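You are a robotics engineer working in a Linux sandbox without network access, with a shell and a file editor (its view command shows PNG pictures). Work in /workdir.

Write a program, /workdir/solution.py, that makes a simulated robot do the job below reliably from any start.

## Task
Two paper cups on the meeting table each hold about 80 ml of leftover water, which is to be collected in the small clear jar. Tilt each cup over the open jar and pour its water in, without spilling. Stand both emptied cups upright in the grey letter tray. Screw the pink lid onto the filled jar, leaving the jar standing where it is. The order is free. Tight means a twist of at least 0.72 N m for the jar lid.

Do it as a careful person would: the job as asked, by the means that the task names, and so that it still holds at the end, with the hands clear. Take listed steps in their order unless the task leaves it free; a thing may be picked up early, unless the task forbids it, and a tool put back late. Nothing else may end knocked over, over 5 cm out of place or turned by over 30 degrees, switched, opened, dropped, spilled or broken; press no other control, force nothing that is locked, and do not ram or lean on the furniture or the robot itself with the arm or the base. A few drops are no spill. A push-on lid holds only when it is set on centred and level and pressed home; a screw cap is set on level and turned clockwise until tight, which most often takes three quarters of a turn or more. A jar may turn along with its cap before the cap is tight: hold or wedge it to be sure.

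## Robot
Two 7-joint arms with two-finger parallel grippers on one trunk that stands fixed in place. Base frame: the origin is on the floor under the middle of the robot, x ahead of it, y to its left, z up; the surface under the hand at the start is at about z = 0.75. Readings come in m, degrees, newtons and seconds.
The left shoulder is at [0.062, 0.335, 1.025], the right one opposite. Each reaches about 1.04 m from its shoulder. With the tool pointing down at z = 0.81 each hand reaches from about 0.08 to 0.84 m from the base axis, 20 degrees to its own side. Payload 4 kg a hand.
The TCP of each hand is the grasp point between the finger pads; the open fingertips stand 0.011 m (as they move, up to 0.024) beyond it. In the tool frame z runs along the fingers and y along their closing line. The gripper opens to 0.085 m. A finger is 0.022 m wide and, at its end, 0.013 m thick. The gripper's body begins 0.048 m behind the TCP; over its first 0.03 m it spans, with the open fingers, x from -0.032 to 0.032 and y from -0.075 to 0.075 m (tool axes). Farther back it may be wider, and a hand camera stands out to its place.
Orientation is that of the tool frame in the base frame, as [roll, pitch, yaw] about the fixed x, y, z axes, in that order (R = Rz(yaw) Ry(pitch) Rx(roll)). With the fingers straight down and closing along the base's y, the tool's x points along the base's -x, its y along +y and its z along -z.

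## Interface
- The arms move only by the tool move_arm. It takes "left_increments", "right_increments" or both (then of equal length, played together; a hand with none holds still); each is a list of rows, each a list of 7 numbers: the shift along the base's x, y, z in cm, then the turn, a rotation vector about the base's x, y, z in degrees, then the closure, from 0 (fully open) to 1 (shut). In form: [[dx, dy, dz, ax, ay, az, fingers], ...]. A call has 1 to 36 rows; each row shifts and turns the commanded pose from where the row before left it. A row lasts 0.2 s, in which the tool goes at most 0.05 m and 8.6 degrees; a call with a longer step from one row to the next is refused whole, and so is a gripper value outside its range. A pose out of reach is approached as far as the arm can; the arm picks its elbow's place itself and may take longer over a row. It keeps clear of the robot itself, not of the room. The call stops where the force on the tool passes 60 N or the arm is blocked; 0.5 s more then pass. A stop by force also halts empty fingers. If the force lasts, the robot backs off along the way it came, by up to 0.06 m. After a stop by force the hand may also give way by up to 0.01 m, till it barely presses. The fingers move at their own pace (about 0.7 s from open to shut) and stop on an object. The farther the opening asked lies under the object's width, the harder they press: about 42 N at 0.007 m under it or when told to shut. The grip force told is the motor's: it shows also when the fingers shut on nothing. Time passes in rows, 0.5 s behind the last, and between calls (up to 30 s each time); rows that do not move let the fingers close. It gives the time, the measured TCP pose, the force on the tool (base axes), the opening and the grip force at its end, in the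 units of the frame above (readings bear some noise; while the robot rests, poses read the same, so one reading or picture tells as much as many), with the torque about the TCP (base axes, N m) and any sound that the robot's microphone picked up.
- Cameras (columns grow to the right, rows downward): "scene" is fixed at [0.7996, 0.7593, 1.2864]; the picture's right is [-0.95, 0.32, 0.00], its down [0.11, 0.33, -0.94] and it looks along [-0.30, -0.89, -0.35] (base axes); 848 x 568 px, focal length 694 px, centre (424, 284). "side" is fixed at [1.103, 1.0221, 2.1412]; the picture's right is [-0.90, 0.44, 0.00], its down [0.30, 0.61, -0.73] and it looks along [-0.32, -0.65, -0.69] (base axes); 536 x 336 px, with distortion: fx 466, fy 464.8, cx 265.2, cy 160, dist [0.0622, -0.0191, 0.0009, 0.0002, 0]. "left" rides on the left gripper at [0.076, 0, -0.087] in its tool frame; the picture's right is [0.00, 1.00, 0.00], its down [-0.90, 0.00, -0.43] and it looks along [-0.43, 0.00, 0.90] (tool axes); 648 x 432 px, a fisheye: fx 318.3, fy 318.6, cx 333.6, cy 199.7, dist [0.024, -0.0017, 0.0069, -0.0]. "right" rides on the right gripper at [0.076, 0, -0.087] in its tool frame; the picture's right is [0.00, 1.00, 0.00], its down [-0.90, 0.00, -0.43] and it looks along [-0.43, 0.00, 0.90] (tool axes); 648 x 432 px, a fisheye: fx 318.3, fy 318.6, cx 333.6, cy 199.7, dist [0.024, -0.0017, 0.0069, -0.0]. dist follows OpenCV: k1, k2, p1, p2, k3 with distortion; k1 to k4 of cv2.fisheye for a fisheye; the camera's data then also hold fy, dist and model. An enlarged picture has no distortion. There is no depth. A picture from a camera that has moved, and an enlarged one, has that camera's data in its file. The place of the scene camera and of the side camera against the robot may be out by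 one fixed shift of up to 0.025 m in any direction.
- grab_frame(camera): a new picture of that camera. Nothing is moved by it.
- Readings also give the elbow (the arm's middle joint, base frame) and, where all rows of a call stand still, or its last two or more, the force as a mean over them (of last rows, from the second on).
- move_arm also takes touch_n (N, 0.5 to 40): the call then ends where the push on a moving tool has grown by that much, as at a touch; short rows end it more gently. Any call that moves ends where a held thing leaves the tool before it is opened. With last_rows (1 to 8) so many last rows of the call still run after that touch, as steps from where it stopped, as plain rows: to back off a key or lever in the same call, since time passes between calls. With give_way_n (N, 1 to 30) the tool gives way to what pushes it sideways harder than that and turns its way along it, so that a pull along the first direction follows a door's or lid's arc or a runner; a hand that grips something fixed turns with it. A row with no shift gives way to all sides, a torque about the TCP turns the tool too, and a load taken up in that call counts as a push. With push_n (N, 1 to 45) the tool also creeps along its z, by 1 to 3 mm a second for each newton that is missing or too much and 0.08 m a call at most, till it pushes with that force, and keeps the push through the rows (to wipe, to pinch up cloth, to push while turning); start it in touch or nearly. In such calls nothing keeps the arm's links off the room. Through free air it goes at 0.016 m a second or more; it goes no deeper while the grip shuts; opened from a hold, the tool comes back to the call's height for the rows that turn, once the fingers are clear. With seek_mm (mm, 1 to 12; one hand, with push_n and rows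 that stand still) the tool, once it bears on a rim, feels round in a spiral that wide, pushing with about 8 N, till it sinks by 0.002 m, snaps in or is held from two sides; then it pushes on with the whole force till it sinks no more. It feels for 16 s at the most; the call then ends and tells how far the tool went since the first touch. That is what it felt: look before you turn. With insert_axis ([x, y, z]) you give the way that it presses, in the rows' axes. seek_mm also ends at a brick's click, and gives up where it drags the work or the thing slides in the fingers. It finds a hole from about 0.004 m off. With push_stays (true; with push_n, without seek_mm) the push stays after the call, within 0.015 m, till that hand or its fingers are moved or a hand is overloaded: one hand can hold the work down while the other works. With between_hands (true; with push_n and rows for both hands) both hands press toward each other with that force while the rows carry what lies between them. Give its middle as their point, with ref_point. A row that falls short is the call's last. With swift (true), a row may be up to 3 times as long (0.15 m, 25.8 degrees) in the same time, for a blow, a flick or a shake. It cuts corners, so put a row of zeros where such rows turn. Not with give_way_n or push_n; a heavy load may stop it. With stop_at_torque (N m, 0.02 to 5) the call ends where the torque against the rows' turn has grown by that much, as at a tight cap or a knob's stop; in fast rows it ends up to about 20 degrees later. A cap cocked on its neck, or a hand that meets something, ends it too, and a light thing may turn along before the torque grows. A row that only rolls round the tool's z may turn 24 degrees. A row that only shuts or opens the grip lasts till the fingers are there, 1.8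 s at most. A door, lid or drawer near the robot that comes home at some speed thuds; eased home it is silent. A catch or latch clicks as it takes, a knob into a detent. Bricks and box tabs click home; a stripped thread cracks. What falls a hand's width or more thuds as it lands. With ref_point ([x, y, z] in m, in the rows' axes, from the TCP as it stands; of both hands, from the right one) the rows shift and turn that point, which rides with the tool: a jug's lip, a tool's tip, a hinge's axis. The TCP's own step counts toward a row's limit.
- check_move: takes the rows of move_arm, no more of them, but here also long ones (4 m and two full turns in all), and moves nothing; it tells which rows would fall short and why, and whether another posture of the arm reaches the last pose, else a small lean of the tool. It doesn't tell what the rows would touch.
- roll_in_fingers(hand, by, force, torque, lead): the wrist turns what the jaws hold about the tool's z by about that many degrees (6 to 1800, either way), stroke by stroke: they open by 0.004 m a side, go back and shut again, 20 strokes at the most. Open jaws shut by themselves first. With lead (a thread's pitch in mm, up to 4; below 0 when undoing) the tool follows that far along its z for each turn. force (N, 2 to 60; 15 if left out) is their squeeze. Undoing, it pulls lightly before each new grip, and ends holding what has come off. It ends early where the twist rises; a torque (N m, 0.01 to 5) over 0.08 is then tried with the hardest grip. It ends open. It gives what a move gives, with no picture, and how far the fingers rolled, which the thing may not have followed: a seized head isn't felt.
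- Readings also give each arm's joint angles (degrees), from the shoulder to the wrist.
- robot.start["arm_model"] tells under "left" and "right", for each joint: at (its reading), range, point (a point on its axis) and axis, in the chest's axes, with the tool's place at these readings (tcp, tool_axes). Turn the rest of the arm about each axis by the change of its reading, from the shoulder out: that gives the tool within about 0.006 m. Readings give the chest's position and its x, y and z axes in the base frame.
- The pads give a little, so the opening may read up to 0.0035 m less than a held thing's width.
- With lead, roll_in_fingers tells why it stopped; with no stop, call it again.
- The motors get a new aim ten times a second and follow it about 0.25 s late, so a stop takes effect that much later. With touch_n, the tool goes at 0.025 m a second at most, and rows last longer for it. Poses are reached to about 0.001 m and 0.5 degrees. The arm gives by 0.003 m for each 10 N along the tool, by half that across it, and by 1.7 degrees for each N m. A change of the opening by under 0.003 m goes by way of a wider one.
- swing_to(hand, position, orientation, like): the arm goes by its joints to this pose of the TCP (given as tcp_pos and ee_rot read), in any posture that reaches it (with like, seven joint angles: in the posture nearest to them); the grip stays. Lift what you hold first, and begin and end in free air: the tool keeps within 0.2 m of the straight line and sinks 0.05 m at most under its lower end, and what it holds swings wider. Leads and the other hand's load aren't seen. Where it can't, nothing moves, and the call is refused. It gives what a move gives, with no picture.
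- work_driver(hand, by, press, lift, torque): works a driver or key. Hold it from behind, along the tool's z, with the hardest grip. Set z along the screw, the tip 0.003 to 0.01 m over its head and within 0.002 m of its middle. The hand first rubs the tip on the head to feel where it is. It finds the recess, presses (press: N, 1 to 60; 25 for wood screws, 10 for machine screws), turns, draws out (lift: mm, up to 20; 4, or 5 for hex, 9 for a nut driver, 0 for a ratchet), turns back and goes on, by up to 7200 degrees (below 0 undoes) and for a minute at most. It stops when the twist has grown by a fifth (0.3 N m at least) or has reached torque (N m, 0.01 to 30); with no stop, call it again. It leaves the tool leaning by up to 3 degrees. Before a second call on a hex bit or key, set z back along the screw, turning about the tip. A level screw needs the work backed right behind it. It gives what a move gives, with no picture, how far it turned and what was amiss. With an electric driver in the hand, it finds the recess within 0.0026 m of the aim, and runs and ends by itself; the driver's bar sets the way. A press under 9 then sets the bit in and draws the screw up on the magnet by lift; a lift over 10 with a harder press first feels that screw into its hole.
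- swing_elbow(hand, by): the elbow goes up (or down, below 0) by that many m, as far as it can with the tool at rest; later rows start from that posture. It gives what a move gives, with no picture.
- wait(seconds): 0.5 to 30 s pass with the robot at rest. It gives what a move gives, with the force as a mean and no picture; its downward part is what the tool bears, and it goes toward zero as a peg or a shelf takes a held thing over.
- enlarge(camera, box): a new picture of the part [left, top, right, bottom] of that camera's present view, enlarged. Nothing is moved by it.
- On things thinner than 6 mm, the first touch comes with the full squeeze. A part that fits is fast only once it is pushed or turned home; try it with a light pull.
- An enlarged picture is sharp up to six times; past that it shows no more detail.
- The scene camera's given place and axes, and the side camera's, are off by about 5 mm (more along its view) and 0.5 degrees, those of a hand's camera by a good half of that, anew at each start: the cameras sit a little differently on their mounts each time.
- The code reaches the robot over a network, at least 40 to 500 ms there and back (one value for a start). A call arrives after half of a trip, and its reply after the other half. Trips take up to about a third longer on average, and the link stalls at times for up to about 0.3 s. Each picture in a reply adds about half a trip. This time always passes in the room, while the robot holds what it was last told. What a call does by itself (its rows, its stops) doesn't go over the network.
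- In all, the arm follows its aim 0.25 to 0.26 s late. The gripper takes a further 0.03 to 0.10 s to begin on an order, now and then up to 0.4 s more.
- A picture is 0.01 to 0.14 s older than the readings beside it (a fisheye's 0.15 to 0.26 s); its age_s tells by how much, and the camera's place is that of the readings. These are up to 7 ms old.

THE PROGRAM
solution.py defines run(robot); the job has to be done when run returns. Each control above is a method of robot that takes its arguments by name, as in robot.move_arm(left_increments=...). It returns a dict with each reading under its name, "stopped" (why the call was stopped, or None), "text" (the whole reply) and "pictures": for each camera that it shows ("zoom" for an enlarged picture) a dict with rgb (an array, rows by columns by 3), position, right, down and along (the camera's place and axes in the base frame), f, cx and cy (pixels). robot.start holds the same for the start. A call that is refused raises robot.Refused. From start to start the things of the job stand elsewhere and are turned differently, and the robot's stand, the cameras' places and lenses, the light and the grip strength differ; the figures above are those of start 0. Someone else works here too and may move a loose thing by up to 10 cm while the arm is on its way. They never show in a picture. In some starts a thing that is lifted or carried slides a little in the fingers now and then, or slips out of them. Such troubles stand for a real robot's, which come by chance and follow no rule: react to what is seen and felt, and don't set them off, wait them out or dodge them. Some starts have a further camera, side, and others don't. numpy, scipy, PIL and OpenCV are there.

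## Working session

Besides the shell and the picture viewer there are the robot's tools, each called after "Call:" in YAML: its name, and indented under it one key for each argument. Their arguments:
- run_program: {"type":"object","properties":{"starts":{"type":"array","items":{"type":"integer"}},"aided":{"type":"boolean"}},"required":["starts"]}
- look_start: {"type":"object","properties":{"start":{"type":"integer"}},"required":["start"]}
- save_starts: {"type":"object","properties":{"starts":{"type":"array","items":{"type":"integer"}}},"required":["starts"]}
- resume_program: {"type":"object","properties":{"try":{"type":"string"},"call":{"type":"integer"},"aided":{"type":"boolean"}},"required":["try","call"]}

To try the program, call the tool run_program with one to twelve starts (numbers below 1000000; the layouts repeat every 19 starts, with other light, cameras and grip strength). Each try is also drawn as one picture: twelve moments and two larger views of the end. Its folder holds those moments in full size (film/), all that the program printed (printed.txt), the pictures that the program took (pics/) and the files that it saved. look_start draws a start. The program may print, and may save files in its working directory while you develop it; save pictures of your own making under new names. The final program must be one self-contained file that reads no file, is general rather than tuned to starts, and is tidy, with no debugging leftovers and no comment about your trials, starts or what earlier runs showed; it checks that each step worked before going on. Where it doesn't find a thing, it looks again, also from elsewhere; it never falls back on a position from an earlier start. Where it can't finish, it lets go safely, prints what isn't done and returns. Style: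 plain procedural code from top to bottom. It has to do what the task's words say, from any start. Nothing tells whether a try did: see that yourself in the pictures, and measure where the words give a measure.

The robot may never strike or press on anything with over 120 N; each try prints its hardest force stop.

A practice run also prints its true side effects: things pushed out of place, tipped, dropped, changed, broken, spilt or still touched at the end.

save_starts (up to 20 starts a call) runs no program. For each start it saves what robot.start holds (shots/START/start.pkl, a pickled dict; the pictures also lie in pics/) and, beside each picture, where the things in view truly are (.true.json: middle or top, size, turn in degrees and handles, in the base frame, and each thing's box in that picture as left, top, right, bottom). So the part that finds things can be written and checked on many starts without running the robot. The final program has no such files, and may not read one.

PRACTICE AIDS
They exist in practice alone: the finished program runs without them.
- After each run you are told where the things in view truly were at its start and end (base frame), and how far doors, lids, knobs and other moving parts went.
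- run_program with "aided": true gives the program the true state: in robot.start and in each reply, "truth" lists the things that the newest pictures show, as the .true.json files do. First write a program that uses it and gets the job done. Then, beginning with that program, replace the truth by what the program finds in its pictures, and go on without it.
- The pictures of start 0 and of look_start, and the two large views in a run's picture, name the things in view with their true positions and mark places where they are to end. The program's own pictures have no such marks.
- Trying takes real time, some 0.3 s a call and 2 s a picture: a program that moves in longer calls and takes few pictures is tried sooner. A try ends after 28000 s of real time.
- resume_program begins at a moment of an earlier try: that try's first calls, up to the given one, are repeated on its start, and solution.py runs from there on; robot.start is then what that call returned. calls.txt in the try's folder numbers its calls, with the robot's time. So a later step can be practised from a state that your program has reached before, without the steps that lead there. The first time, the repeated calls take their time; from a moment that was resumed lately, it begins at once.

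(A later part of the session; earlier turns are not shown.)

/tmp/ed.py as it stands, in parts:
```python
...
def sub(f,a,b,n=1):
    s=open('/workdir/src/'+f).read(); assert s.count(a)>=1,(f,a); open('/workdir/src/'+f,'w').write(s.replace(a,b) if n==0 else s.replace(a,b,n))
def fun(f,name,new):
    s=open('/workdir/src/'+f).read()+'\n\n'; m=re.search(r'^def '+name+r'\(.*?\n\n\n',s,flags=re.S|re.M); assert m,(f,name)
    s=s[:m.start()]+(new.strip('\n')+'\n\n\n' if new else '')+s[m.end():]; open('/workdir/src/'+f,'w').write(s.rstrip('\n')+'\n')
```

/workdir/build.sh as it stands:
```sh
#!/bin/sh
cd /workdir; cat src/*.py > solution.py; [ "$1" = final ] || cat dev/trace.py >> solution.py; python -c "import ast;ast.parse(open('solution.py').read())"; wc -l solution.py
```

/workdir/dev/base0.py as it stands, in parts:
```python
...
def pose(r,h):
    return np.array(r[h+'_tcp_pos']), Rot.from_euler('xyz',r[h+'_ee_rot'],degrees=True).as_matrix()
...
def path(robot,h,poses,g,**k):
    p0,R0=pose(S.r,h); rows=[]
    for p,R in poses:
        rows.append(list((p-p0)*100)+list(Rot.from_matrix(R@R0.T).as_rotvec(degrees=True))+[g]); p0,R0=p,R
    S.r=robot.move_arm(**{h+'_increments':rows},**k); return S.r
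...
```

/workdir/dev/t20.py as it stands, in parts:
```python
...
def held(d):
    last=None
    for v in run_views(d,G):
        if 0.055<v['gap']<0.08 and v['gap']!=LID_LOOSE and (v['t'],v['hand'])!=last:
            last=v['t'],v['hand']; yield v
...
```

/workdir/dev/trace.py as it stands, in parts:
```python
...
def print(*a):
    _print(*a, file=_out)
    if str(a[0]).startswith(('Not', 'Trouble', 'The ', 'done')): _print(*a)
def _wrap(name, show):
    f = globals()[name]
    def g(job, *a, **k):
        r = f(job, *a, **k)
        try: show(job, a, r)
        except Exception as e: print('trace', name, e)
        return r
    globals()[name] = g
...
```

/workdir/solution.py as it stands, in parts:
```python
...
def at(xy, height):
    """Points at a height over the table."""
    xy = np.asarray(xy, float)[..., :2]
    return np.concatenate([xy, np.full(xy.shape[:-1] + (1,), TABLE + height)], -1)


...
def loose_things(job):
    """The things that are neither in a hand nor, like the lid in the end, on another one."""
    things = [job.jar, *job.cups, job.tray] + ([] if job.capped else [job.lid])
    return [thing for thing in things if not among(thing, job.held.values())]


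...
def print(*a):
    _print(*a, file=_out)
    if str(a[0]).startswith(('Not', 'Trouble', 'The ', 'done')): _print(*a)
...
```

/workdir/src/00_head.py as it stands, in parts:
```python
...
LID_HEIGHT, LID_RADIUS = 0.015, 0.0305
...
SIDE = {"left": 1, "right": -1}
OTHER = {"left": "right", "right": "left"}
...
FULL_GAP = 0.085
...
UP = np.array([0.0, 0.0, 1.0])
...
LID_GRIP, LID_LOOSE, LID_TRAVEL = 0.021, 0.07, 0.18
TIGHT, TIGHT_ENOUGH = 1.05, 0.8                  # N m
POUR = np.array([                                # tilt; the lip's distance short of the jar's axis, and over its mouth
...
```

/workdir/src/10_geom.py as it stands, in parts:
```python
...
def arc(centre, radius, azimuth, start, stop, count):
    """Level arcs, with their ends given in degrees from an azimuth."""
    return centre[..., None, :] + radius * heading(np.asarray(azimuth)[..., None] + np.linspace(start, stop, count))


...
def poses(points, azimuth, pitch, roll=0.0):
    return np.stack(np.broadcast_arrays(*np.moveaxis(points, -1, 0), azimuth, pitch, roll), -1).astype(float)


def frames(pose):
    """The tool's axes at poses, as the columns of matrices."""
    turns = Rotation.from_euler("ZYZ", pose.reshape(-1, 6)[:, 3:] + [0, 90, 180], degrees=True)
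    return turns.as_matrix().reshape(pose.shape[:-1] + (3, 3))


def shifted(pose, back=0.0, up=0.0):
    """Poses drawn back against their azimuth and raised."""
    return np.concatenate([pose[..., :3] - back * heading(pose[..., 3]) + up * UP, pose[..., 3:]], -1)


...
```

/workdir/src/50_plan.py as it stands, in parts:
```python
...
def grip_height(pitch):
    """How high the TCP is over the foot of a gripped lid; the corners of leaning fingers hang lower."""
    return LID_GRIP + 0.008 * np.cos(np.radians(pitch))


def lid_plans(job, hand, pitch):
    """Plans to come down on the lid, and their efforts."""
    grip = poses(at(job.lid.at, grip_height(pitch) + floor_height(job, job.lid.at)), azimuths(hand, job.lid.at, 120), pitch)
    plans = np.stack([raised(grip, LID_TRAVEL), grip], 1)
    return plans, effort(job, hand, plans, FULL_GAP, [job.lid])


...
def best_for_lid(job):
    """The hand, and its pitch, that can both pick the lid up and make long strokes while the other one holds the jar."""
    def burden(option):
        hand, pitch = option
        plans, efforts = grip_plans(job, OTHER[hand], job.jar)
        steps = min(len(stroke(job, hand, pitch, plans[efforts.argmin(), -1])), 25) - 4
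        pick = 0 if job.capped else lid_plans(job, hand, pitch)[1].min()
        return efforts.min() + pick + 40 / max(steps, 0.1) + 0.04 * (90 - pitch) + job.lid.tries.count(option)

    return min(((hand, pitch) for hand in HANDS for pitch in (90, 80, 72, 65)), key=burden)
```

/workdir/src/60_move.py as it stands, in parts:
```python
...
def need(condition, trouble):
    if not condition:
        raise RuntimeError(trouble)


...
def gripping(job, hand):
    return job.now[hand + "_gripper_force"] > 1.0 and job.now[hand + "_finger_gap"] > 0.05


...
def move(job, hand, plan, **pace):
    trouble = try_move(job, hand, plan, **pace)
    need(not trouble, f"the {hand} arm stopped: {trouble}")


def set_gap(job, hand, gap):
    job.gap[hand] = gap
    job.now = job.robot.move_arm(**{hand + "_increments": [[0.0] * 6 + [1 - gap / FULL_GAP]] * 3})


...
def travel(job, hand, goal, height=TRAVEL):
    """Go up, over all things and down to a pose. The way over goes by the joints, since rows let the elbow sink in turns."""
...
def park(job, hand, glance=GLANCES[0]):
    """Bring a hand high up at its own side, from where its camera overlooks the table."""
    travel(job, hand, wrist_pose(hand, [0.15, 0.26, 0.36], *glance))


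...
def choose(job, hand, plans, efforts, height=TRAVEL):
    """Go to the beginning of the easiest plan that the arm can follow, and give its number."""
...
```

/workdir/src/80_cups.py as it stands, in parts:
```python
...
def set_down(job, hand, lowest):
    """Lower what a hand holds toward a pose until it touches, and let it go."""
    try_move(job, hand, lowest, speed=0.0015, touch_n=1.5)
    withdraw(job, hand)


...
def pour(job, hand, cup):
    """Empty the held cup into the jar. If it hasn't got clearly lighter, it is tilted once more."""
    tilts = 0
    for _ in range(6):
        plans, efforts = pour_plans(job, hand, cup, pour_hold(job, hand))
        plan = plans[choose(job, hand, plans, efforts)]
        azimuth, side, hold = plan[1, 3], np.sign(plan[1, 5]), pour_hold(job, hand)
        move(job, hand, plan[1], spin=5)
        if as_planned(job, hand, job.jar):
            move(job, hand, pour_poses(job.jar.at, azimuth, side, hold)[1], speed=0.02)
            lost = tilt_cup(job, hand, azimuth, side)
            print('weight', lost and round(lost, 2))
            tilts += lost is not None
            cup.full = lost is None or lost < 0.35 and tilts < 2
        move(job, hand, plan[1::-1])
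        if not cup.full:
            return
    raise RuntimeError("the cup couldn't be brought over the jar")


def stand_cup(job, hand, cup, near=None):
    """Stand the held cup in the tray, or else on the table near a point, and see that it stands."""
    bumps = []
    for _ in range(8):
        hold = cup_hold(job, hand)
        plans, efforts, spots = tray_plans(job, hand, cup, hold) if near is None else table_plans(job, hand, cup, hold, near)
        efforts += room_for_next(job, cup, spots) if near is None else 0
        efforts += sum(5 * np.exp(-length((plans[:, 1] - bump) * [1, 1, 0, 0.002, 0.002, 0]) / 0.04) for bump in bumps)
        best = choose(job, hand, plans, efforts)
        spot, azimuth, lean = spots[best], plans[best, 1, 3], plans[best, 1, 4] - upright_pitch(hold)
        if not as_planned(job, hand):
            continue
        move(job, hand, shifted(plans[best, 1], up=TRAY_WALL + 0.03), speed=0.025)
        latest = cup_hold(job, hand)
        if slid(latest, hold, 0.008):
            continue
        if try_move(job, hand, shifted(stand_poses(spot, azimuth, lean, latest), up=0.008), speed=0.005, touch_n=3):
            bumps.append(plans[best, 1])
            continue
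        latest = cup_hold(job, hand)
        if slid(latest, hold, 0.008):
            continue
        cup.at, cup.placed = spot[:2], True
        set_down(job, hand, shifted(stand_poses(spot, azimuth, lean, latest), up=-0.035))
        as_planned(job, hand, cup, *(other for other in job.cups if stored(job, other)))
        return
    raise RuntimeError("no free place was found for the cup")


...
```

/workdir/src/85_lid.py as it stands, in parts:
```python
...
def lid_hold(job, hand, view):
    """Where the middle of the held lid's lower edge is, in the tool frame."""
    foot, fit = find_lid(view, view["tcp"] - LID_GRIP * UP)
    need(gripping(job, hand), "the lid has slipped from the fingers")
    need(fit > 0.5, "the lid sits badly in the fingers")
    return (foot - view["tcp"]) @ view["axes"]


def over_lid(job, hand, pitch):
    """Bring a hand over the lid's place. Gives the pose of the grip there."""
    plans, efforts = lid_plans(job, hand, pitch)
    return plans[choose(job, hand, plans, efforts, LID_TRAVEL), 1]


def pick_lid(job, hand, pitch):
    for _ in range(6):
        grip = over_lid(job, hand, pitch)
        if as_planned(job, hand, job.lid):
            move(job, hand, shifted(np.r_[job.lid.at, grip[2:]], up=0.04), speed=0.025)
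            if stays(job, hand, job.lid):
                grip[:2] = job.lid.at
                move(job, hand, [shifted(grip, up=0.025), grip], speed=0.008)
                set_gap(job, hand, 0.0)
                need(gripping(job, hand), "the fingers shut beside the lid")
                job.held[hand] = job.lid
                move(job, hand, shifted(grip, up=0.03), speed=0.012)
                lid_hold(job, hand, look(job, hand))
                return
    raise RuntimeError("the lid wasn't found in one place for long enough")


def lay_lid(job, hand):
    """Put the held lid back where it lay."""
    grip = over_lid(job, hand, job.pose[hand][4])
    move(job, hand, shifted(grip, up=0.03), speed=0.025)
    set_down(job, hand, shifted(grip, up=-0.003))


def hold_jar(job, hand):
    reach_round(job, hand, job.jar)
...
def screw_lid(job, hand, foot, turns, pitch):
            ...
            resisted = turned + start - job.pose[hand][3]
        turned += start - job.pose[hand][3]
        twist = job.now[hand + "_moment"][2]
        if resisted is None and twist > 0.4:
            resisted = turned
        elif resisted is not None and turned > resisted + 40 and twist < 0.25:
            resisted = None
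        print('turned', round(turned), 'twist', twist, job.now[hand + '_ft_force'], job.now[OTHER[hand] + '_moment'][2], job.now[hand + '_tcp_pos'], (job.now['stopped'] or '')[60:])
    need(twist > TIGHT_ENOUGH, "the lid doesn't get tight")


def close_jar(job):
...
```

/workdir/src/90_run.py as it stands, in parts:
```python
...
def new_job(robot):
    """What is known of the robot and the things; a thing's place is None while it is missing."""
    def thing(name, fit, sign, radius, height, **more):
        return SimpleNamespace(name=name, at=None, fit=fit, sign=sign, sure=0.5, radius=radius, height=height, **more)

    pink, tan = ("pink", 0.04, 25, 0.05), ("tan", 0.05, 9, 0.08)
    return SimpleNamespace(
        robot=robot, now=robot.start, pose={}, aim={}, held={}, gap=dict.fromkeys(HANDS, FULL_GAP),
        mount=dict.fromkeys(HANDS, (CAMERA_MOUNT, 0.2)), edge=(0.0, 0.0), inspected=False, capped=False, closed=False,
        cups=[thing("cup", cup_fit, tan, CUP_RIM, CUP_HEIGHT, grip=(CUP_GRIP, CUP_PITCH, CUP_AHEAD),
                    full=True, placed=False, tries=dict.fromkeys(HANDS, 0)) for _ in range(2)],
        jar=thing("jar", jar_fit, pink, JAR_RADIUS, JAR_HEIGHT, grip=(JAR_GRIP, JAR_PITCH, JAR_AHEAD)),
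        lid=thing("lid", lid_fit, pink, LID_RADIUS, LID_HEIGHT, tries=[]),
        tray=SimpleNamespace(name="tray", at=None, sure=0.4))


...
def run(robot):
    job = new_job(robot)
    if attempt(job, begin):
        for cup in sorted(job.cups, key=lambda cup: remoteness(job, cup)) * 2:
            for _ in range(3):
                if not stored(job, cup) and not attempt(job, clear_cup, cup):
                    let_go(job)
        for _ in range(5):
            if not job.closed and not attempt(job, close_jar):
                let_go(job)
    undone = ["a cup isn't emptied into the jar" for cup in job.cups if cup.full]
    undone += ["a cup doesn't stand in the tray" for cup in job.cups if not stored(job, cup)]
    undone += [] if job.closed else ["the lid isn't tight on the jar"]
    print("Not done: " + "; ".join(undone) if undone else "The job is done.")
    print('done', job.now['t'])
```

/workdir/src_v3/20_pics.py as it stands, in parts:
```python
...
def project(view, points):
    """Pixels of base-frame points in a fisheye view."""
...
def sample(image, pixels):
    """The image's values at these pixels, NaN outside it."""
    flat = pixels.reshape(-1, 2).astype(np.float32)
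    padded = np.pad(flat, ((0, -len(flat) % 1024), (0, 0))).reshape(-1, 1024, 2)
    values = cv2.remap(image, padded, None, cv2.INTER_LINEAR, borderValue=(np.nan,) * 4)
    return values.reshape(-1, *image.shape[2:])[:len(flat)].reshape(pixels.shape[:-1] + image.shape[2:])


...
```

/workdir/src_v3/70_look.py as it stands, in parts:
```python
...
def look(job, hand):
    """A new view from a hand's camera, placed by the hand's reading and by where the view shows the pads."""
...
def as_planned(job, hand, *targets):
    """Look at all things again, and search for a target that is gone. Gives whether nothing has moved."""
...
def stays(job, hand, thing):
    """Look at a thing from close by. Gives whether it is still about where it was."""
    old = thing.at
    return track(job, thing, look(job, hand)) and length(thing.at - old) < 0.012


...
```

```bash
cd /workdir && cp -r src src_v4 && cat dev/ed.py && python - <<'E'
import sys; sys.path[:0]=['dev']
from ed import *
sub('00_head.py','''TIGHT, TIGHT_ENOUGH''','''HANDOVER = np.array([0.6, 0.0, 1.2])             # where the hands meet to turn the lid over
TIGHT, TIGHT_ENOUGH''')
s=open('src/40_find.py').read()
s+='''

def hollow_side_up(view, foot):
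    """Whether a lid shows a rim that is brighter than the wall inside it."""
    rings = [arc(foot + LID_HEIGHT * UP, radius, 0, 0, 350, 36) for radius in np.linspace(0.02, 0.032, 25)]
    light = sample(view["light"], project(view, np.array(rings)))
    return np.median((light - np.minimum.accumulate(light))[10:].max(0)) > 0.32
'''
open('src/40_find.py','w').write(s)
fun('85_lid.py','over_lid','''def over_lid(job, hand):
    """Bring a hand over the lid's place. Gives the pose of the grip there."""
    plans, efforts = lid_plans(job, hand, job.lid.pitch)
    return plans[choose(job, hand, plans, efforts, LID_TRAVEL), 1]


def lay_lid(job, hand):
    """Put the held lid back where it lay."""
    grip = over_lid(job, hand)
    need(gripping(job, hand), "the lid has slipped from the fingers")
    move(job, hand, shifted(grip, up=0.03), speed=0.025)
    set_down(job, hand, shifted(grip, up=-0.003))


def turn_lid_over(job, giver, offset):
    """Pass the held lid to the other hand, which takes it by its closed side and lays it down again."""
    taker, side = OTHER[giver], SIDE[giver]
    pitch = min(LID_PITCHES, key=lambda pitch: lid_plans(job, taker, pitch)[1].min() + 0.04 * (90 - pitch))
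    need(np.isfinite(lid_plans(job, taker, pitch)[1].min()), "the lid lies upside down where only one hand reaches it")
    offer = poses(HANDOVER, -side * job.lid.pitch, 0, -side * 90)
    offer[:3] -= frames(offer) @ offset
    take = shifted(poses(HANDOVER, side * 90, pitch - 90), grip_height(pitch) - LID_HEIGHT)
    travel(job, giver, offer)
    need(gripping(job, giver), "the lid has slipped from the fingers")
    travel(job, taker, shifted(take, 0.1))
    move(job, taker, take, speed=0.008, touch_n=5)
    set_gap(job, taker, 0.0)
    need(gripping(job, taker), "the fingers shut beside the lid")
    job.held[taker], job.lid.pitch = job.held.pop(giver), pitch
    set_gap(job, giver, FULL_GAP)
    move(job, giver, shifted(offer, 0.1), speed=0.012)
    park(job, giver)
    lay_lid(job, taker)
    park(job, taker)
''')
fun('85_lid.py','pick_lid','''def pick_lid(job, hand, pitch):
    """Grip the lid from above and lift it a little. If it lay upside down, it is turned over and gripped anew."""
    for _ in range(6):
        job.lid.pitch = pitch
        grip = over_lid(job, hand)
        if not as_planned(job, hand, job.lid):
            continue
        move(job, hand, shifted(np.r_[job.lid.at, grip[2:]], up=0.04), speed=0.025)
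        if not stays(job, hand, job.lid):
            continue
        grip[:2] = job.lid.at
        move(job, hand, [shifted(grip, up=0.025), grip], speed=0.008)
        set_gap(job, hand, 0.0)
        need(gripping(job, hand), "the fingers shut beside the lid")
        job.held[hand] = job.lid
        move(job, hand, shifted(grip, up=0.03), speed=0.012)
        view = look(job, hand)
        offset = lid_hold(job, hand, view)
        if not hollow_side_up(view, view["tcp"] + view["axes"] @ offset):
            return
        turn_lid_over(job, hand, offset)
    raise RuntimeError("the lid wasn't found in one place for long enough")
''')
s=open('src/85_lid.py').read()
old='''def lay_lid(job, hand):
    """Put the held lid back where it lay."""
    grip = over_lid(job, hand, job.pose[hand][4])
    move(job, hand, shifted(grip, up=0.03), speed=0.025)
    set_down(job, hand, shifted(grip, up=-0.003))


'''
assert old in s
open('src/85_lid.py','w').write(s.replace(old,''))
sub('50_plan.py','for pitch in (90, 80, 72, 65))','for pitch in LID_PITCHES)')
sub('00_head.py','HANDOVER =','LID_PITCHES = (90, 80, 72, 65)                   # a leaning hand reaches farther\nHANDOVER =')
sub('90_run.py','LID_HEIGHT, tries=[])','LID_HEIGHT, pitch=90, tries=[])')
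sub('90_run.py','range(5)','range(8)')
E
grep -n "^def " src/85_lid.py
```

```text
import re
def sub(f,a,b,n=1):
    s=open('/workdir/src/'+f).read(); assert s.count(a)>=1,(f,a); open('/workdir/src/'+f,'w').write(s.replace(a,b) if n==0 else s.replace(a,b,n))
def fun(f,name,new):
    s=open('/workdir/src/'+f).read()+'\n\n'; m=re.search(r'^def '+name+r'\(.*?\n\n\n',s,flags=re.S|re.M); assert m,(f,name)
    s=s[:m.start()]+(new.strip('\n')+'\n\n\n' if new else '')+s[m.end():]; open('/workdir/src/'+f,'w').write(s.rstrip('\n')+'\n')
5:def lid_hold(job, hand, view):
13:def over_lid(job, hand):
19:def lay_lid(job, hand):
27:def turn_lid_over(job, giver, offset):
49:def pick_lid(job, hand, pitch):
73:def hold_jar(job, hand):
82:def grip_on_jar(job, hand):
96:def seat_lid(job, hand, azimuth, pitch):
117:def screw_lid(job, hand, foot, turns, pitch):
148:def close_jar(job):
```

```bash
cd /workdir && cat > dev/chaos2.py <<'E'

# ---- fault injection (development only): skip the cups, turn the lid upside down first
_hs = hollow_side_up
_n = [0]
def hollow_side_up(view, foot):
    rings = [arc(foot + LID_HEIGHT * UP, radius, 0, 0, 350, 36) for radius in np.linspace(0.02, 0.032, 25)]
    light = sample(view["light"], project(view, np.array(rings)))
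    r = _hs(view, foot); _n[0] += 1
    print('The hollow', np.median((light - np.minimum.accumulate(light))[10:].max(0)).round(2), r)
    return r or _n[0] == 1
def clear_cup(job, cup): pass
E
./build.sh && cat dev/chaos2.py >> solution.py
```

```text
1396 solution.py
```

Call:
run_program:
  starts: [0,5,13,15]

```text
start 0: the program ran to its end; ended at 432 s after 195 calls; force stops 0; side effects: none; picture: runs/022_start0/film.png
truly, at the start (base frame, m): paper cup middle [0.311, 0.008, 0.806], turned 15.0 degrees; plastic jar middle [0.496, 0.013, 0.796], turned 171.0 degrees; letter tray top [0.865, -0.218, 0.754], turned 168.0 degrees; paper cup middle [0.407, -0.276, 0.806], turned -12.0 degrees; jar lid middle [0.32, -0.15, 0.757], turned -90.0 degrees
truly, at the end (base frame, m): paper cup middle [0.311, 0.008, 0.806], turned 15.0 degrees; plastic jar middle [0.498, 0.016, 0.796], turned 170.0 degrees; letter tray top [0.865, -0.218, 0.754], turned 168.0 degrees; paper cup middle [0.407, -0.276, 0.806], turned -12.0 degrees
truly, parts that move: cable box lid turns from 0 (shut) to 105 (open) degrees: -0 at the start, -0 to -0 on the way, -0 at the end
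The hollow 0.13 False
solution.py:1094: UserWarning: Gimbal lock detected. Setting third angle to zero since it is not possible to uniquely determine all angles.
  travel(job, taker, shifted(take, 0.1))
The hollow 0.78 True
The hollow 0.1 False
Not done: a cup isn't emptied into the jar; a cup isn't emptied into the jar; a cup doesn't stand in the tray; a cup doesn't stand in the tray
done 432.1

start 5: the program ran to its end; ended at 455 s after 189 calls; force stops 0; side effects: none; picture: runs/022_start5/film.png
truly, at the start (base frame, m): paper cup middle [0.887, 0.24, 0.806], turned -132.0 degrees; plastic jar middle [0.801, -0.172, 0.796], turned 102.0 degrees; letter tray top [1.084, -0.12, 0.754], turned -74.0 degrees; paper cup middle [0.695, -0.345, 0.806], turned -6.0 degrees
truly, at the end (base frame, m): paper cup middle [0.887, 0.24, 0.806], turned -132.0 degrees; plastic jar middle [0.801, -0.173, 0.796], turned 101.0 degrees; letter tray top [1.084, -0.12, 0.754], turned -74.0 degrees; paper cup middle [0.695, -0.345, 0.806], turned -6.0 degrees
truly, parts that move: cable box lid turns from 0 (shut) to 105 (open) degrees: -0 at the start, -0 to -0 on the way, -0 at the end
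The hollow 0.08 False
The hollow 0.79 True
The hollow 0.08 False
Not done: a cup isn't emptied into the jar; a cup isn't emptied into the jar; a cup doesn't stand in the tray; a cup doesn't stand in the tray
done 455.3

start 13: the program ran to its end; ended at 426 s after 194 calls; force stops 0; side effects: none; picture: runs/022_start13/film.png
truly, at the start (base frame, m): paper cup middle [0.605, 0.272, 0.806], turned -143.0 degrees; plastic jar middle [0.763, 0.092, 0.796], turned 32.0 degrees; letter tray top [0.912, -0.177, 0.754], turned 78.0 degrees; paper cup middle [0.789, -0.401, 0.806], turned 98.0 degrees; jar lid middle [0.62, -0.05, 0.757], turned -90.0 degrees
truly, at the end (base frame, m): paper cup middle [0.605, 0.272, 0.806], turned -143.0 degrees; plastic jar middle [0.763, 0.091, 0.796], turned 29.0 degrees; letter tray top [0.912, -0.177, 0.754], turned 78.0 degrees; paper cup middle [0.789, -0.401, 0.806], turned 98.0 degrees
truly, parts that move: cable box lid turns from 0 (shut) to 105 (open) degrees: -0 at the start, -0 to -0 on the way, -0 at the end
The hollow 0.06 False
Trouble: the right arm stopped: stopped in row 8 (right hand): the held thing left the tool; the commanded pose is now the measured one
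The hollow 0.66 True
The hollow 0.09 False
Not done: a cup isn't emptied into the jar; a cup isn't emptied into the jar; a cup doesn't stand in the tray; a cup doesn't stand in the tray
done 425.5

start 15: the program ran to its end; ended at 279 s after 125 calls; force stops 0; side effects: none; picture: runs/022_start15/film.png
truly, at the start (base frame, m): paper cup middle [0.262, 0.533, 0.806], turned -123.0 degrees; plastic jar middle [0.543, 0.362, 0.796], turned -60.0 degrees; letter tray top [0.585, 0.866, 0.754], turned -162.0 degrees; paper cup middle [0.81, 0.326, 0.806], turned -16.0 degrees; jar lid middle [0.438, 0.438, 0.757], turned -45.0 degrees
truly, at the end (base frame, m): paper cup middle [0.262, 0.533, 0.806], turned -123.0 degrees; plastic jar middle [0.542, 0.362, 0.796], turned -60.0 degrees; letter tray top [0.585, 0.866, 0.754], turned -162.0 degrees; paper cup middle [0.81, 0.326, 0.806], turned -16.0 degrees; jar lid middle [0.542, 0.362, 0.839], turned -162.0 degrees
The hollow 0.11 False
Trouble: the lid lies upside down where only one hand reaches it
The hollow 0.08 False
Not done: a cup isn't emptied into the jar; a cup isn't emptied into the jar; a cup doesn't stand in the tray; a cup doesn't stand in the tray
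done 279.4
```

```bash
cd /workdir && grep -v "^turned" runs/022_start13/trace.txt | cut -c1-200 | sed -n 8,50p; awk '$1>80 && $1<175' runs/022_start13/moves.txt | sed 's/elbow.*F / F /' | cut -c1-200; grep -h turned runs/022_start*/trace.txt | awk '{print $2,$4}' | tr '\n' ';'
```

```text
76.3 plan left [  0.62  -0.05   0.77 -34.32  72.     0.  ] effort 0.1 best 0.1
76.3 as_planned True [('lid', array([ 0.6196, -0.0508]))]
85.7 lid hold [  0.    0.1 -24. ] None
The hollow 0.06 False
swing refused it found no way there; nothing moved [ 0.6  -0.11  1.2 ] [  -8.   43.   -0.   83.   87. -102.  -55.]
146.4 plan right [ 0.62 -0.05  0.77 27.02 80.    0.  ] effort 0.2 best 0.2
149.2 STOP right stopped in row 8 (right hand): the held thing left the tool; the commanded pose is now the [ 0.621 -0.05   0.803 27.1   80.     0.   ] [-0.1, 0.2, -0.4]
Trouble: the right arm stopped: stopped in row 8 (right hand): the held thing left the tool; the commanded pose is now the measured one
search lid [ 0.627 -0.053] 0.84
171.4 survey done
185.7 plan left [  0.63  -0.05   0.77 -34.47  72.     0.  ] effort 0.1 best 0.1
185.7 as_planned True [('lid', array([ 0.6259, -0.057 ]))]
194.9 lid hold [ -0.2  -0.1 -24.1] None
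The hollow 0.66 True
swing refused it found no way there; nothing moved [ 0.6  -0.11  1.2 ] [  -8.   43.   -0.   83.   87. -102.  -55.]
255.4 plan right [ 0.63 -0.06  0.77 26.35 80.    0.  ] effort 0.2 best 0.2
263.3 STOP right stopped in row 25 (right hand): the force on the tool changed by as much as was asked; the [ 0.625 -0.056  0.773 26.065 80.     0.   ] [-0.4, 1.1, 0.8]
297.1 plan left [  0.63  -0.06   0.77 -34.79  72.     0.  ] effort 0.1 best 0.1
297.1 as_planned True [('lid', array([ 0.6256, -0.0573]))]
306.4 lid hold [ -0.2   0.  -24.4] None
The hollow 0.09 False
323.6 plan right [ 0.75  0.09  0.8  13.33  6.    0.  ] effort 0.5 best 0.5
323.6 as_planned True [('jar', array([0.7651, 0.0926]))]
stroke 72 40.92889835223244 -79.07110164776756
339.6 lid hold [ -2.   -0.  -23.9] None
345.5 STOP left stopped in row 16 (left hand): the force on the tool changed by as much as was asked; the  [ 0.765  0.093  0.858 40.9   72.     0.   ] [0.9, -0.1, 0.0]
touch [0.7634 0.0916 0.8342] jar [0.763  0.0923] 0.22
settled [0.7631 0.0917 0.8349] 0.85
380.9 STOP left stopped in row 6 (left hand): the torque grew by the amount asked; the commanded pose is n [ 0.762  0.091  0.854 28.531 72.     0.   ] [0.5, 0.7, 1.7]
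Not done: a cup isn't emptied into the jar; a cup isn't emptied into the jar; a cup doesn't stand in the tray; a cup doesn't stand in the tray
done 425.5
82.2 left 8 rows [0.6203, -0.0498, 0.7732]  F [-1.0, -0.6, 0.7] 0.085 0.0 []
84.0 left 3 rows [0.6203, -0.0498, 0.7737]  F [-0.2, 0.3, -0.5] 0.0603 39.8 []
85.7 left 5 rows [0.6201, -0.0494, 0.8036]  F [-0.2, 0.0, -0.4] 0.0603 39.0 []
88.6 left 10 rows [0.6203, -0.0499, 0.9706]  F [-0.1, 0.3, -0.9] 0.0603 39.1 []
90.1 left 0 rows [0.642, 0.1116, 0.9751]  F [-0.2, -0.8, 0.7] 0.0603 39.6 []
92.3 left 0 rows [0.6221, 0.2595, 0.9797]  F [-0.7, -0.1, 0.2] 0.0603 39.2 []
93.7 left 0 rows [0.5677, 0.3846, 0.9844]  F [-0.2, -0.2, -1.1] 0.0603 39.8 []
97.9 left 0 rows [0.7704, 0.3842, 1.248]  F [-0.3, -0.2, -0.6] 0.0603 37.6 []
101.3 left 0 rows [0.7699, 0.2957, 1.2388]  F [-0.7, 0.1, 0.9] 0.0603 37.3 []
103.4 left 0 rows [0.7513, 0.2114, 1.2287]  F [-0.2, 0.4, 0.1] 0.0603 37.0 []
105.4 left 0 rows [0.7137, 0.1352, 1.219]  F [0.3, -1.0, 0.2] 0.0603 37.5 []
107.2 left 0 rows [0.6626, 0.0714, 1.2097]  F [0.2, -0.2, -0.4] 0.0603 37.1 []
109.0 left 0 rows [0.5997, 0.0241, 1.2005]  F [-0.1, 0.7, 0.0] 0.0603 37.2 []
111.0 right 0 rows [0.5642, -0.3071, 1.2153]  F [0.6, 1.1, -0.2] 0.0851 0.0 []
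113.7 right 10 rows [0.5998, -0.1066, 1.1996]  F [-0.1, -0.1, 0.1] 0.0851 0.1 []
118.8 right 15 rows [0.5992, -0.0071, 1.1998]  F [-0.2, -0.2, 0.1] 0.0851 0.0 []
120.4 right 3 rows [0.5984, -0.0073, 1.2]  F [-3.2, -1.2, -0.3] 0.0611 39.9 []
121.8 left 3 rows [0.5999, 0.0238, 1.2005]  F [0.4, -0.7, 0.1] 0.0853 0.0 []
124.6 left 11 rows [0.5687, 0.12, 1.2009]  F [0.6, 0.2, -0.1] 0.0853 0.1 []
127.1 left 0 rows [0.5428, 0.3115, 1.2164]  F [-0.4, -0.7, -0.3] 0.0853 0.1 []
129.6 left 0 rows [0.444, 0.4612, 1.231]  F [1.1, 0.3, -0.2] 0.0853 0.0 []
131.1 right 0 rows [0.6686, -0.0381, 1.2093]  F [0.0, 0.7, -0.7] 0.0611 39.7 []
132.8 right 0 rows [0.7278, -0.0973, 1.2191]  F [0.6, 0.5, 0.1] 0.0611 39.4 []
134.3 right 0 rows [0.7688, -0.1799, 1.2291]  F [0.1, 0.0, 0.0] 0.0611 40.0 []
135.9 right 0 rows [0.7843, -0.2787, 1.2385]  F [-0.6, -0.3, -0.6] 0.0611 39.7 []
137.9 right 0 rows [0.77, -0.3847, 1.2482]  F [0.0, -0.4, 0.3] 0.0611 39.8 []
142.0 right 0 rows [0.5674, -0.3847, 0.9839]  F [0.1, 0.4, 0.8] 0.0611 39.4 []
143.5 right 0 rows [0.6083, -0.2865, 0.966]  F [-0.5, -0.6, -0.3] 0.0611 39.8 []
144.9 right 0 rows [0.6274, -0.1735, 0.9482]  F [1.0, -0.1, 0.5] 0.0611 40.0 []
146.4 right 0 rows [0.6205, -0.0498, 0.9298]  F [0.4, 0.2, 0.2] 0.0611 39.9 []
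149.2 right 8 rows [0.6206, -0.0503, 0.8029]  F [-0.1, 0.2, -0.4] 0.0 32.0 ['stopped in row 8 (right hand): the held thing left the tool; the commanded pose is now the measured one']
150.4 left 3 rows [0.4442, 0.4612, 1.2308]  F [0.2, 0.3, -0.3] 0.0853 0.2 []
151.6 left 3 rows [0.4442, 0.4612, 1.2308]  F [-0.2, -0.9, 0.1] 0.0853 0.1 []
153.5 right 3 rows [0.6205, -0.0503, 0.8029]  F [1.0, 0.3, -0.8] 0.07 0.0 []
155.9 right 9 rows [0.6203, -0.0499, 0.9299]  F [0.0, 0.4, -0.8] 0.07 0.0 []
157.3 right 3 rows [0.6204, -0.0499, 0.9299]  F [-0.4, 0.1, -0.3] 0.0851 0.0 []
159.0 right 5 rows [0.6197, -0.0502, 0.9699]  F [0.1, -0.7, -0.4] 0.0851 0.1 []
161.4 right 0 rows [0.5682, -0.3852, 0.9843]  F [0.4, 0.0, 0.2] 0.0851 0.0 []
165.5 right 0 rows [0.7706, -0.3853, 1.2487]  F [-0.6, 0.1, -0.6] 0.0851 0.0 []
171.4 right 0 rows [0.4443, -0.461, 1.2299]  F [0.3, -0.4, -0.6] 0.0851 0.0 []
248 -0.64;253 0.64;258 0.91;263 1.14;120 0.05;240 0.05;252 -0.47;257 0.66;262 0.88;267 1.04;272 1.3;251 -0.49;256 0.65;261 0.88;266 1.15;96 0.03;192 0.0;251 -0.44;256 0.61;261 0.83;266 1.07;
```

View /workdir/runs/022_start13/film.png

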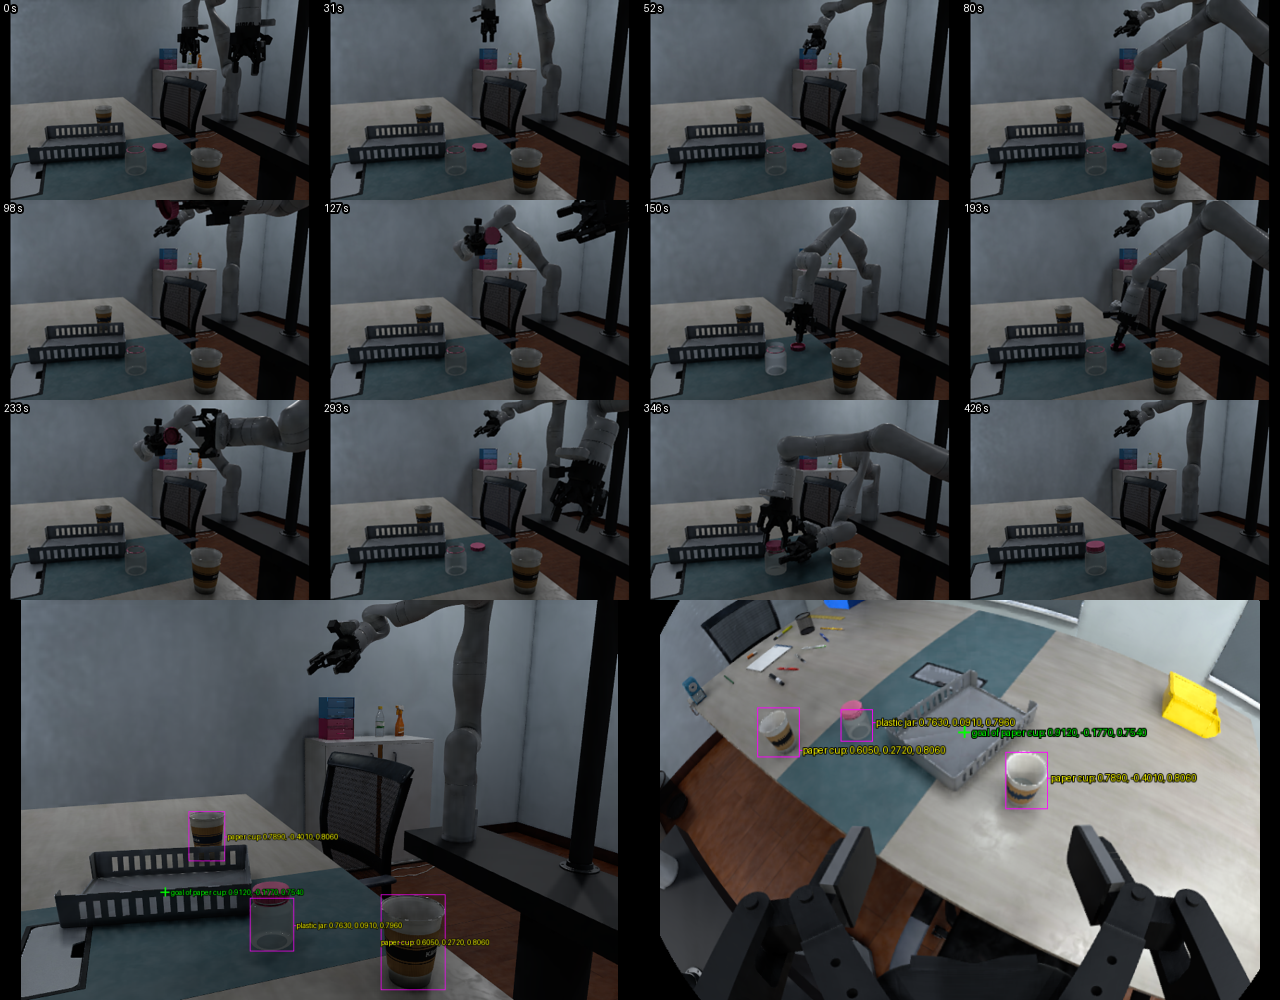

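```bash
cd /workdir && python - <<'E'
import sys; sys.path[:0]=['dev']
from ed import *
sub('85_lid.py','pitch - 90), grip','pitch - 89), grip')
E
ls runs | wc -l; for d in runs/01[2-9]* runs/02*; do [ -f $d/moves.txt ] && grep -H "left the tool\|thud" $d/moves.txt | sed 's/elbow.*F / F /; s/runs.//; s/.moves.txt//; s/stopped.*left the tool.*/LEFT/' | cut -c1-150; done; grep -H "^Trouble" runs/01[5-9]*/trace.txt runs/020*/trace.txt | sed 's/runs.//; s/.trace.txt//' | cut -c1-130
```

```text
108
014_start30:98.2 right 1 rows [0.7856, -0.3112, 0.815]  F [-0.2, 0.1, 1.5] 0.0686 5.9 ['LEFT
016_start102:221.2 right 5 rows [0.5441, 0.2484, 0.8168]  F [0.0, -0.6, 0.7] 0.0691 5.2 ['LEFT
016_start103:230.5 right 5 rows [0.6027, 0.1422, 0.8136]  F [0.2, 0.3, 1.0] 0.0696 4.3 ['LEFT
016_start103:232.2 right 4 rows [0.6022, 0.1442, 0.8352]  F [0.0, 0.1, 0.2] 0.0702 8.3 ['LEFT
016_start106:101.4 right 5 rows [0.7851, -0.3124, 0.8151]  F [-1.0, 0.6, 0.6] 0.0695 5.1 ['LEFT
016_start109:176.0 left 4 rows [0.9858, -0.0261, 0.9714]  F [-0.4, 0.4, 0.4] 0.0681 0.1 ['LEFT
016_start109:246.2 left 1 rows [0.6833, 0.4204, 0.8141]  F [-0.2, -0.1, 0.7] 0.0689 4.2 ['LEFT
017_start103:220.0 right 3 rows [0.6029, 0.1412, 0.8126]  F [-0.2, 0.1, -0.6] 0.0706 5.7 ['LEFT
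017_start107:94.9 right 3 rows [0.7458, 0.2919, 0.8131]  F [-0.3, -0.9, 0.3] 0.0709 3.7 ['LEFT
017_start107:164.9 left 6 rows [0.7421, 0.2909, 0.8399]  F [-0.2, 0.5, 0.7] 0.0728 11.0 ['LEFT
017_start107:249.2 right 3 rows [0.7397, 0.2862, 0.8131]  F [0.3, -0.1, 1.6] 0.0705 4.7 ['LEFT
018_start120:99.1 right 3 rows [0.7313, 0.1989, 0.8116]  F [0.3, 0.0, 0.2] 0.0711 6.5 ['LEFT
018_start121:209.5 right 6 rows [0.545, 0.2499, 0.813]  F [0.4, -1.0, 0.1] 0.0723 0.1 ['LEFT
019_start124:136.7 right 0 rows [0.65, -0.2019, 1.1002]  F [0.0, 0.9, -0.2] 0.0848 0.0 ['heard: thud']
019_start125:100.2 right 6 rows [0.7879, -0.3109, 0.8373]  F [-0.9, -0.5, 4.2] 0.0727 10.0 ['LEFT
019_start125:156.8 right 3 rows [0.7853, -0.3117, 0.8131]  F [-0.7, 0.2, 0.9] 0.0702 3.8 ['LEFT
019_start126:96.8 right 3 rows [0.7437, 0.2919, 0.8133]  F [0.1, 0.2, -0.4] 0.0702 4.0 ['LEFT
019_start128:353.9 right 0 rows [0.796, -0.2247, 0.9298]  F [0.1, 0.0, 0.7] 0.0 24.5 ['LEFT
019_start131:119.4 left 31 rows [0.5765, -0.2588, 0.8936]  F [0.4, -0.7, -0.1] 0.0697 3.7 ['LEFT
019_start131:195.4 right 3 rows [0.3493, 0.2122, 0.8137]  F [0.2, -0.1, 1.7] 0.0706 5.6 ['LEFT
019_start131:287.3 right 0 rows [0.3658, -0.5063, 1.1322]  F [0.3, 0.6, 1.0] 0.085 0.1 ['heard: thud']
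019_start132:95.0 right 3 rows [0.3842, 0.0116, 0.8144]  F [0.2, 0.7, 0.1] 0.0705 4.3 ['LEFT
019_start132:96.6 right 6 rows [0.3845, 0.0112, 0.8251]  F [0.0, -1.1, 5.4] 0.071 9.7 ['LEFT
019_start134:87.3 right 3 rows [0.6674, 0.3085, 0.8143]  F [-0.6, -0.6, 2.0] 0.0698 5.4 ['LEFT
019_start134:249.1 left 0 rows [0.825, -0.0133, 0.9681]  F [0.5, 0.1, -1.2] 0.07 4.2 ['LEFT
019_start135:277.6 right 4 rows [0.9436, -0.1519, 0.9219]  F [0.1, 0.3, 0.2] 0.0686 0.0 ['LEFT
019_start135:307.7 right 3 rows [0.988, -0.123, 0.8187]  F [-0.7, -0.1, 1.1] 0.0703 7.9 ['LEFT
020_start103:226.5 right 3 rows [0.6036, 0.1406, 0.8124]  F [1.4, 0.5, 1.1] 0.0703 4.5 ['LEFT
020_start107:98.3 right 3 rows [0.7463, 0.2912, 0.8132]  F [1.3, 0.0, 1.1] 0.0705 5.1 ['LEFT
020_start107:231.1 right 3 rows [0.7729, -0.3192, 0.8136]  F [0.0, -0.6, 1.6] 0.0719 8.2 ['LEFT
020_start109:133.7 left 31 rows [0.7744, -0.1084, 0.9096]  F [-0.5, -0.4, 0.6] 0.0707 5.6 ['LEFT
020_start109:135.9 left 1 rows [0.7725, -0.1111, 0.9114]  F [-0.8, -0.3, 0.1] 0.0707 4.6 ['LEFT
020_start109:288.3 left 11 rows [0.7556, -0.1529, 0.962]  F [-0.2, -0.2, -0.1] 0.07 4.7 ['LEFT
020_start121:203.3 right 3 rows [0.5449, 0.2496, 0.814]  F [0.9, 0.6, 1.1] 0.0701 3.6 ['LEFT
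020_start125:98.1 right 6 rows [0.7863, -0.3112, 0.8151]  F [-0.6, -0.4, 1.0] 0.0705 5.9 ['LEFT
020_start135:96.1 right 3 rows [0.5745, -0.4193, 0.8138]  F [-0.2, -0.3, 0.5] 0.0705 4.9 ['LEFT
020_start135:216.3 right 6 rows [0.5996, 0.0614, 0.8138]  F [-0.2, 0.1, 1.4] 0.071 6.7 ['LEFT
021_start136:254.8 right 6 rows [0.5329, 0.2965, 0.8142]  F [0.2, -0.3, 2.7] 0.0708 8.0 ['LEFT
021_start137:445.2 right 0 rows [0.4828, -0.2374, 0.9301]  F [0.0, 0.0, -0.1] 0.0001 27.8 ['heard: thud', 'LEFT
021_start138:428.7 left 3 rows [0.4442, 0.4607, 1.2306]  F [-0.2, -1.7, 0.0] 0.0851 0.1 ['heard: thud', 'LEFT
021_start138:482.8 left 0 rows [0.7857, 0.1015, 1.0903]  F [-0.3, -1.0, 0.1] 0.0851 0.1 ['heard: thud', 'LEFT
021_start138:571.1 right 9 rows [0.8053, -0.3983, 0.9306]  F [0.3, 0.6, 0.5] 0.0 31.8 ['LEFT
021_start139:103.2 right 3 rows [0.7307, 0.2005, 0.814]  F [-0.5, -0.9, 1.9] 0.0706 8.1 ['LEFT
021_start142:86.3 right 3 rows [0.6242, 0.3746, 0.8147]  F [0.2, 0.8, 0.0] 0.0704 4.6 ['LEFT
021_start143:96.7 right 3 rows [0.6187, 0.2625, 0.8121]  F [0.1, -0.4, -0.7] 0.0701 3.4 ['LEFT
021_start143:331.1 left 3 rows [0.558, -0.4561, 0.8126]  F [-1.0, -0.1, 1.6] 0.0706 5.4 ['LEFT
022_start13:149.2 right 8 rows [0.6206, -0.0503, 0.8029]  F [-0.1, 0.2, -0.4] 0.0 32.0 ['LEFT
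016_start101:Trouble: the right arm stopped: stopped in row 14 (right hand): the arm was blocked (upper arm on something outside);
016_start101:Trouble: the left arm finds no way
016_start101:Trouble: the left arm finds no way
016_start101:Trouble: the left arm finds no way
016_start101:Trouble: the left arm finds no way
016_start101:Trouble: the left arm finds no way
016_start103:Trouble: the cup sits badly in the fingers
016_start103:Trouble: no free place was found for the cup
016_start103:Trouble: no free place was found for the cup
016_start103:Trouble: no free place was found for the cup
016_start108:Trouble: the right arm finds no way
016_start109:Trouble: the left arm stopped: stopped in row 1 (left hand): the held thing left the tool; the commanded pose is now 
016_start109:Trouble: the left arm finds no way
017_start103:Trouble: the cup has slid in the fingers
017_start107:Trouble: the cup has slid in the fingers
017_start107:Trouble: the cup has slid in the fingers
018_start117:Trouble: no free place was found for the cup
018_start121:Trouble: the right arm stopped: stopped in row 2 (right hand): the held thing left the tool; the commanded pose is no
019_start124:Trouble: the cup has slid in the fingers
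019_start125:Trouble: the cup has slid in the fingers
019_start125:Trouble: the cup has slipped from the fingers
019_start126:Trouble: the cup has slipped from the fingers
019_start126:Trouble: the cup has slid in the fingers
019_start126:Trouble: the cup has slipped from the fingers
019_start128:Trouble: the lid has slipped from the fingers
019_start131:Trouble: the cup is nowhere to be seen
019_start131:Trouble: the cup is nowhere to be seen
019_start131:Trouble: the cup is nowhere to be seen
019_start131:Trouble: the cup is nowhere to be seen
019_start131:Trouble: the cup is nowhere to be seen
019_start131:Trouble: the cup is nowhere to be seen
019_start135:Trouble: the right arm stopped: stopped in row 1 (right hand): the held thing left the tool; the commanded pose is no
020_start135:Trouble: the cup has slid in the fingers
```

```bash
cd /workdir && cp -r src src_dbg && python - <<'E'
import sys,re; sys.path[:0]=['dev']
from ed import *
for f in ('80_cups.py','85_lid.py','90_run.py'):
    s=open('src/'+f).read()
    s=re.sub(r"^ *print\('.*\n",'',s,flags=re.M)
    open('src/'+f,'w').write(s)
sub('80_cups.py','''        if not cup.full:
            return
''','''        if not cup.full:
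            print(f"A cup is poured out: it got {lost:.2f} N lighter.")
            return
''')
sub('85_lid.py','''"the lid doesn't get tight")
''','''"the lid doesn't get tight")
    print(f"The lid is tight: it took a twist of {twist:.2f} N m after {turned:.0f} degrees.")
''')
E
grep -n "print" src/*.py | cut -c1-170
cat >> dev/trace.py <<'E'
_wrap('begin', lambda job, a, r: print('found', [(t.name, t.at is not None and t.at.round(3)) for t in loose_things(job)], job.edge))
_wrap('tilt_cup', lambda job, a, r: print('weight', r and round(r, 2)))
_wrap('grip_on_jar', lambda job, a, r: print('settled', r.round(4), job.capped))
_wrap('seat_lid', lambda job, a, r: print(job.now['t'], 'seated', job.pose[a[0]].round(4)))
_wrap('turn_lid_over', lambda job, a, r: print('The lid was turned over'))
E
sed -i "s/'The ', 'done'/'The ', 'A cup', 'done'/" dev/trace.py
./build.sh final; python - <<'E'
import re
s=open('/workdir/solution.py').read()
names=set(re.findall(r'\b[A-Z][A-Z_]{2,}\b',s))|set(re.findall(r'^def (\w+)',s,flags=re.M))
print([n for n in names if len(re.findall(r'\b'+n+r'\b',s))<2])
print(max(map(len,s.split('\n'))), sum(len(l)>125 for l in s.split('\n')))
E
python -m pyflakes solution.py 2>&1 | head; cat dev/summ.py; ./build.sh
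```

```text
src/60_move.py:15:        print("Trouble:", trouble)
src/80_cups.py:131:            print(f"A cup is poured out: it got {lost:.2f} N lighter.")
src/85_lid.py:142:    print(f"The lid is tight: it took a twist of {twist:.2f} N m after {turned:.0f} degrees.")
src/90_run.py:73:    print("Not done: " + "; ".join(undone) if undone else "The job is done.")
1309 solution.py
['INTER_LINEAR', 'ZYZ']
128 4
python3.13: No module named pyflakes
import sys,re,numpy as np
for d in sys.argv[1:]:
    Q=[];E=[];notes=[]
    for l in open(d+'/moves.txt'):
        m=re.match(r'(\S+) (\w+) (\d+) rows (\[.*?\]) elbow (\[.*?\]) (\[.*?\]) F (\[.*?\]) (\S+) (\S+) (.*)',l)
        Q.append(eval(m[6])); E.append(eval(m[5])[2])
        note=re.sub(r"'(hardest press|stops so far)[^']*',? ?",'',m[10])
        if note!='[]' and not re.search('left the tool|short by 0.0 m|since the first touch',note) and not re.search('as much as was asked|torque grew',m[10]): notes.append(m[1]+m[2][0]+' '+re.sub(r'approached as far as the arm can: |\(1 is at the shoulder\)|; the commanded.*','',note)[2:100])
    Q=np.abs(Q); T=open(d+'/trace.txt').read()
    H=np.array([[float(x) for x in (*m[0].split(),m[1],m[2],m[3])] for m in re.findall(r'hold \w+ \[([^\]]*)\] lean (\S+) fit (\S+) grip \S+ (\S+)',T)])
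    tw=re.findall(r'turned (\d+) twist (\S+)',T)
    print(d[5:],'elbow',min(E),'q3567',Q[:,[2,4,5,6]].max(0).round(),'w',' '.join(re.findall(r'weight (\S+)',T)),'ahead %.0f..%.0f up %.0f..%.0f lean %.0f..%.0f fit %.2f F %.1f..%.1f'%(H[:,0].min(),H[:,0].max(),H[:,2].min(),H[:,2].max(),H[:,3].min(),H[:,3].max(),H[:,4].min(),H[:,5].min(),H[:,5].max()) if len(H) else '',
      'lid',re.findall(r'lid hold (\[[^\]]*\])',T)[-1:],'seek' if 'seek' in T else '',tw[-1:] )
    for n in notes: print('     ',n)
    last=0
    for l in T.split('\n'):
        if re.search('MOVED|not in reach|swing|Trouble|Not done',l) and l!=last: print('     ',l[:130]); last=l
1395 solution.py
```

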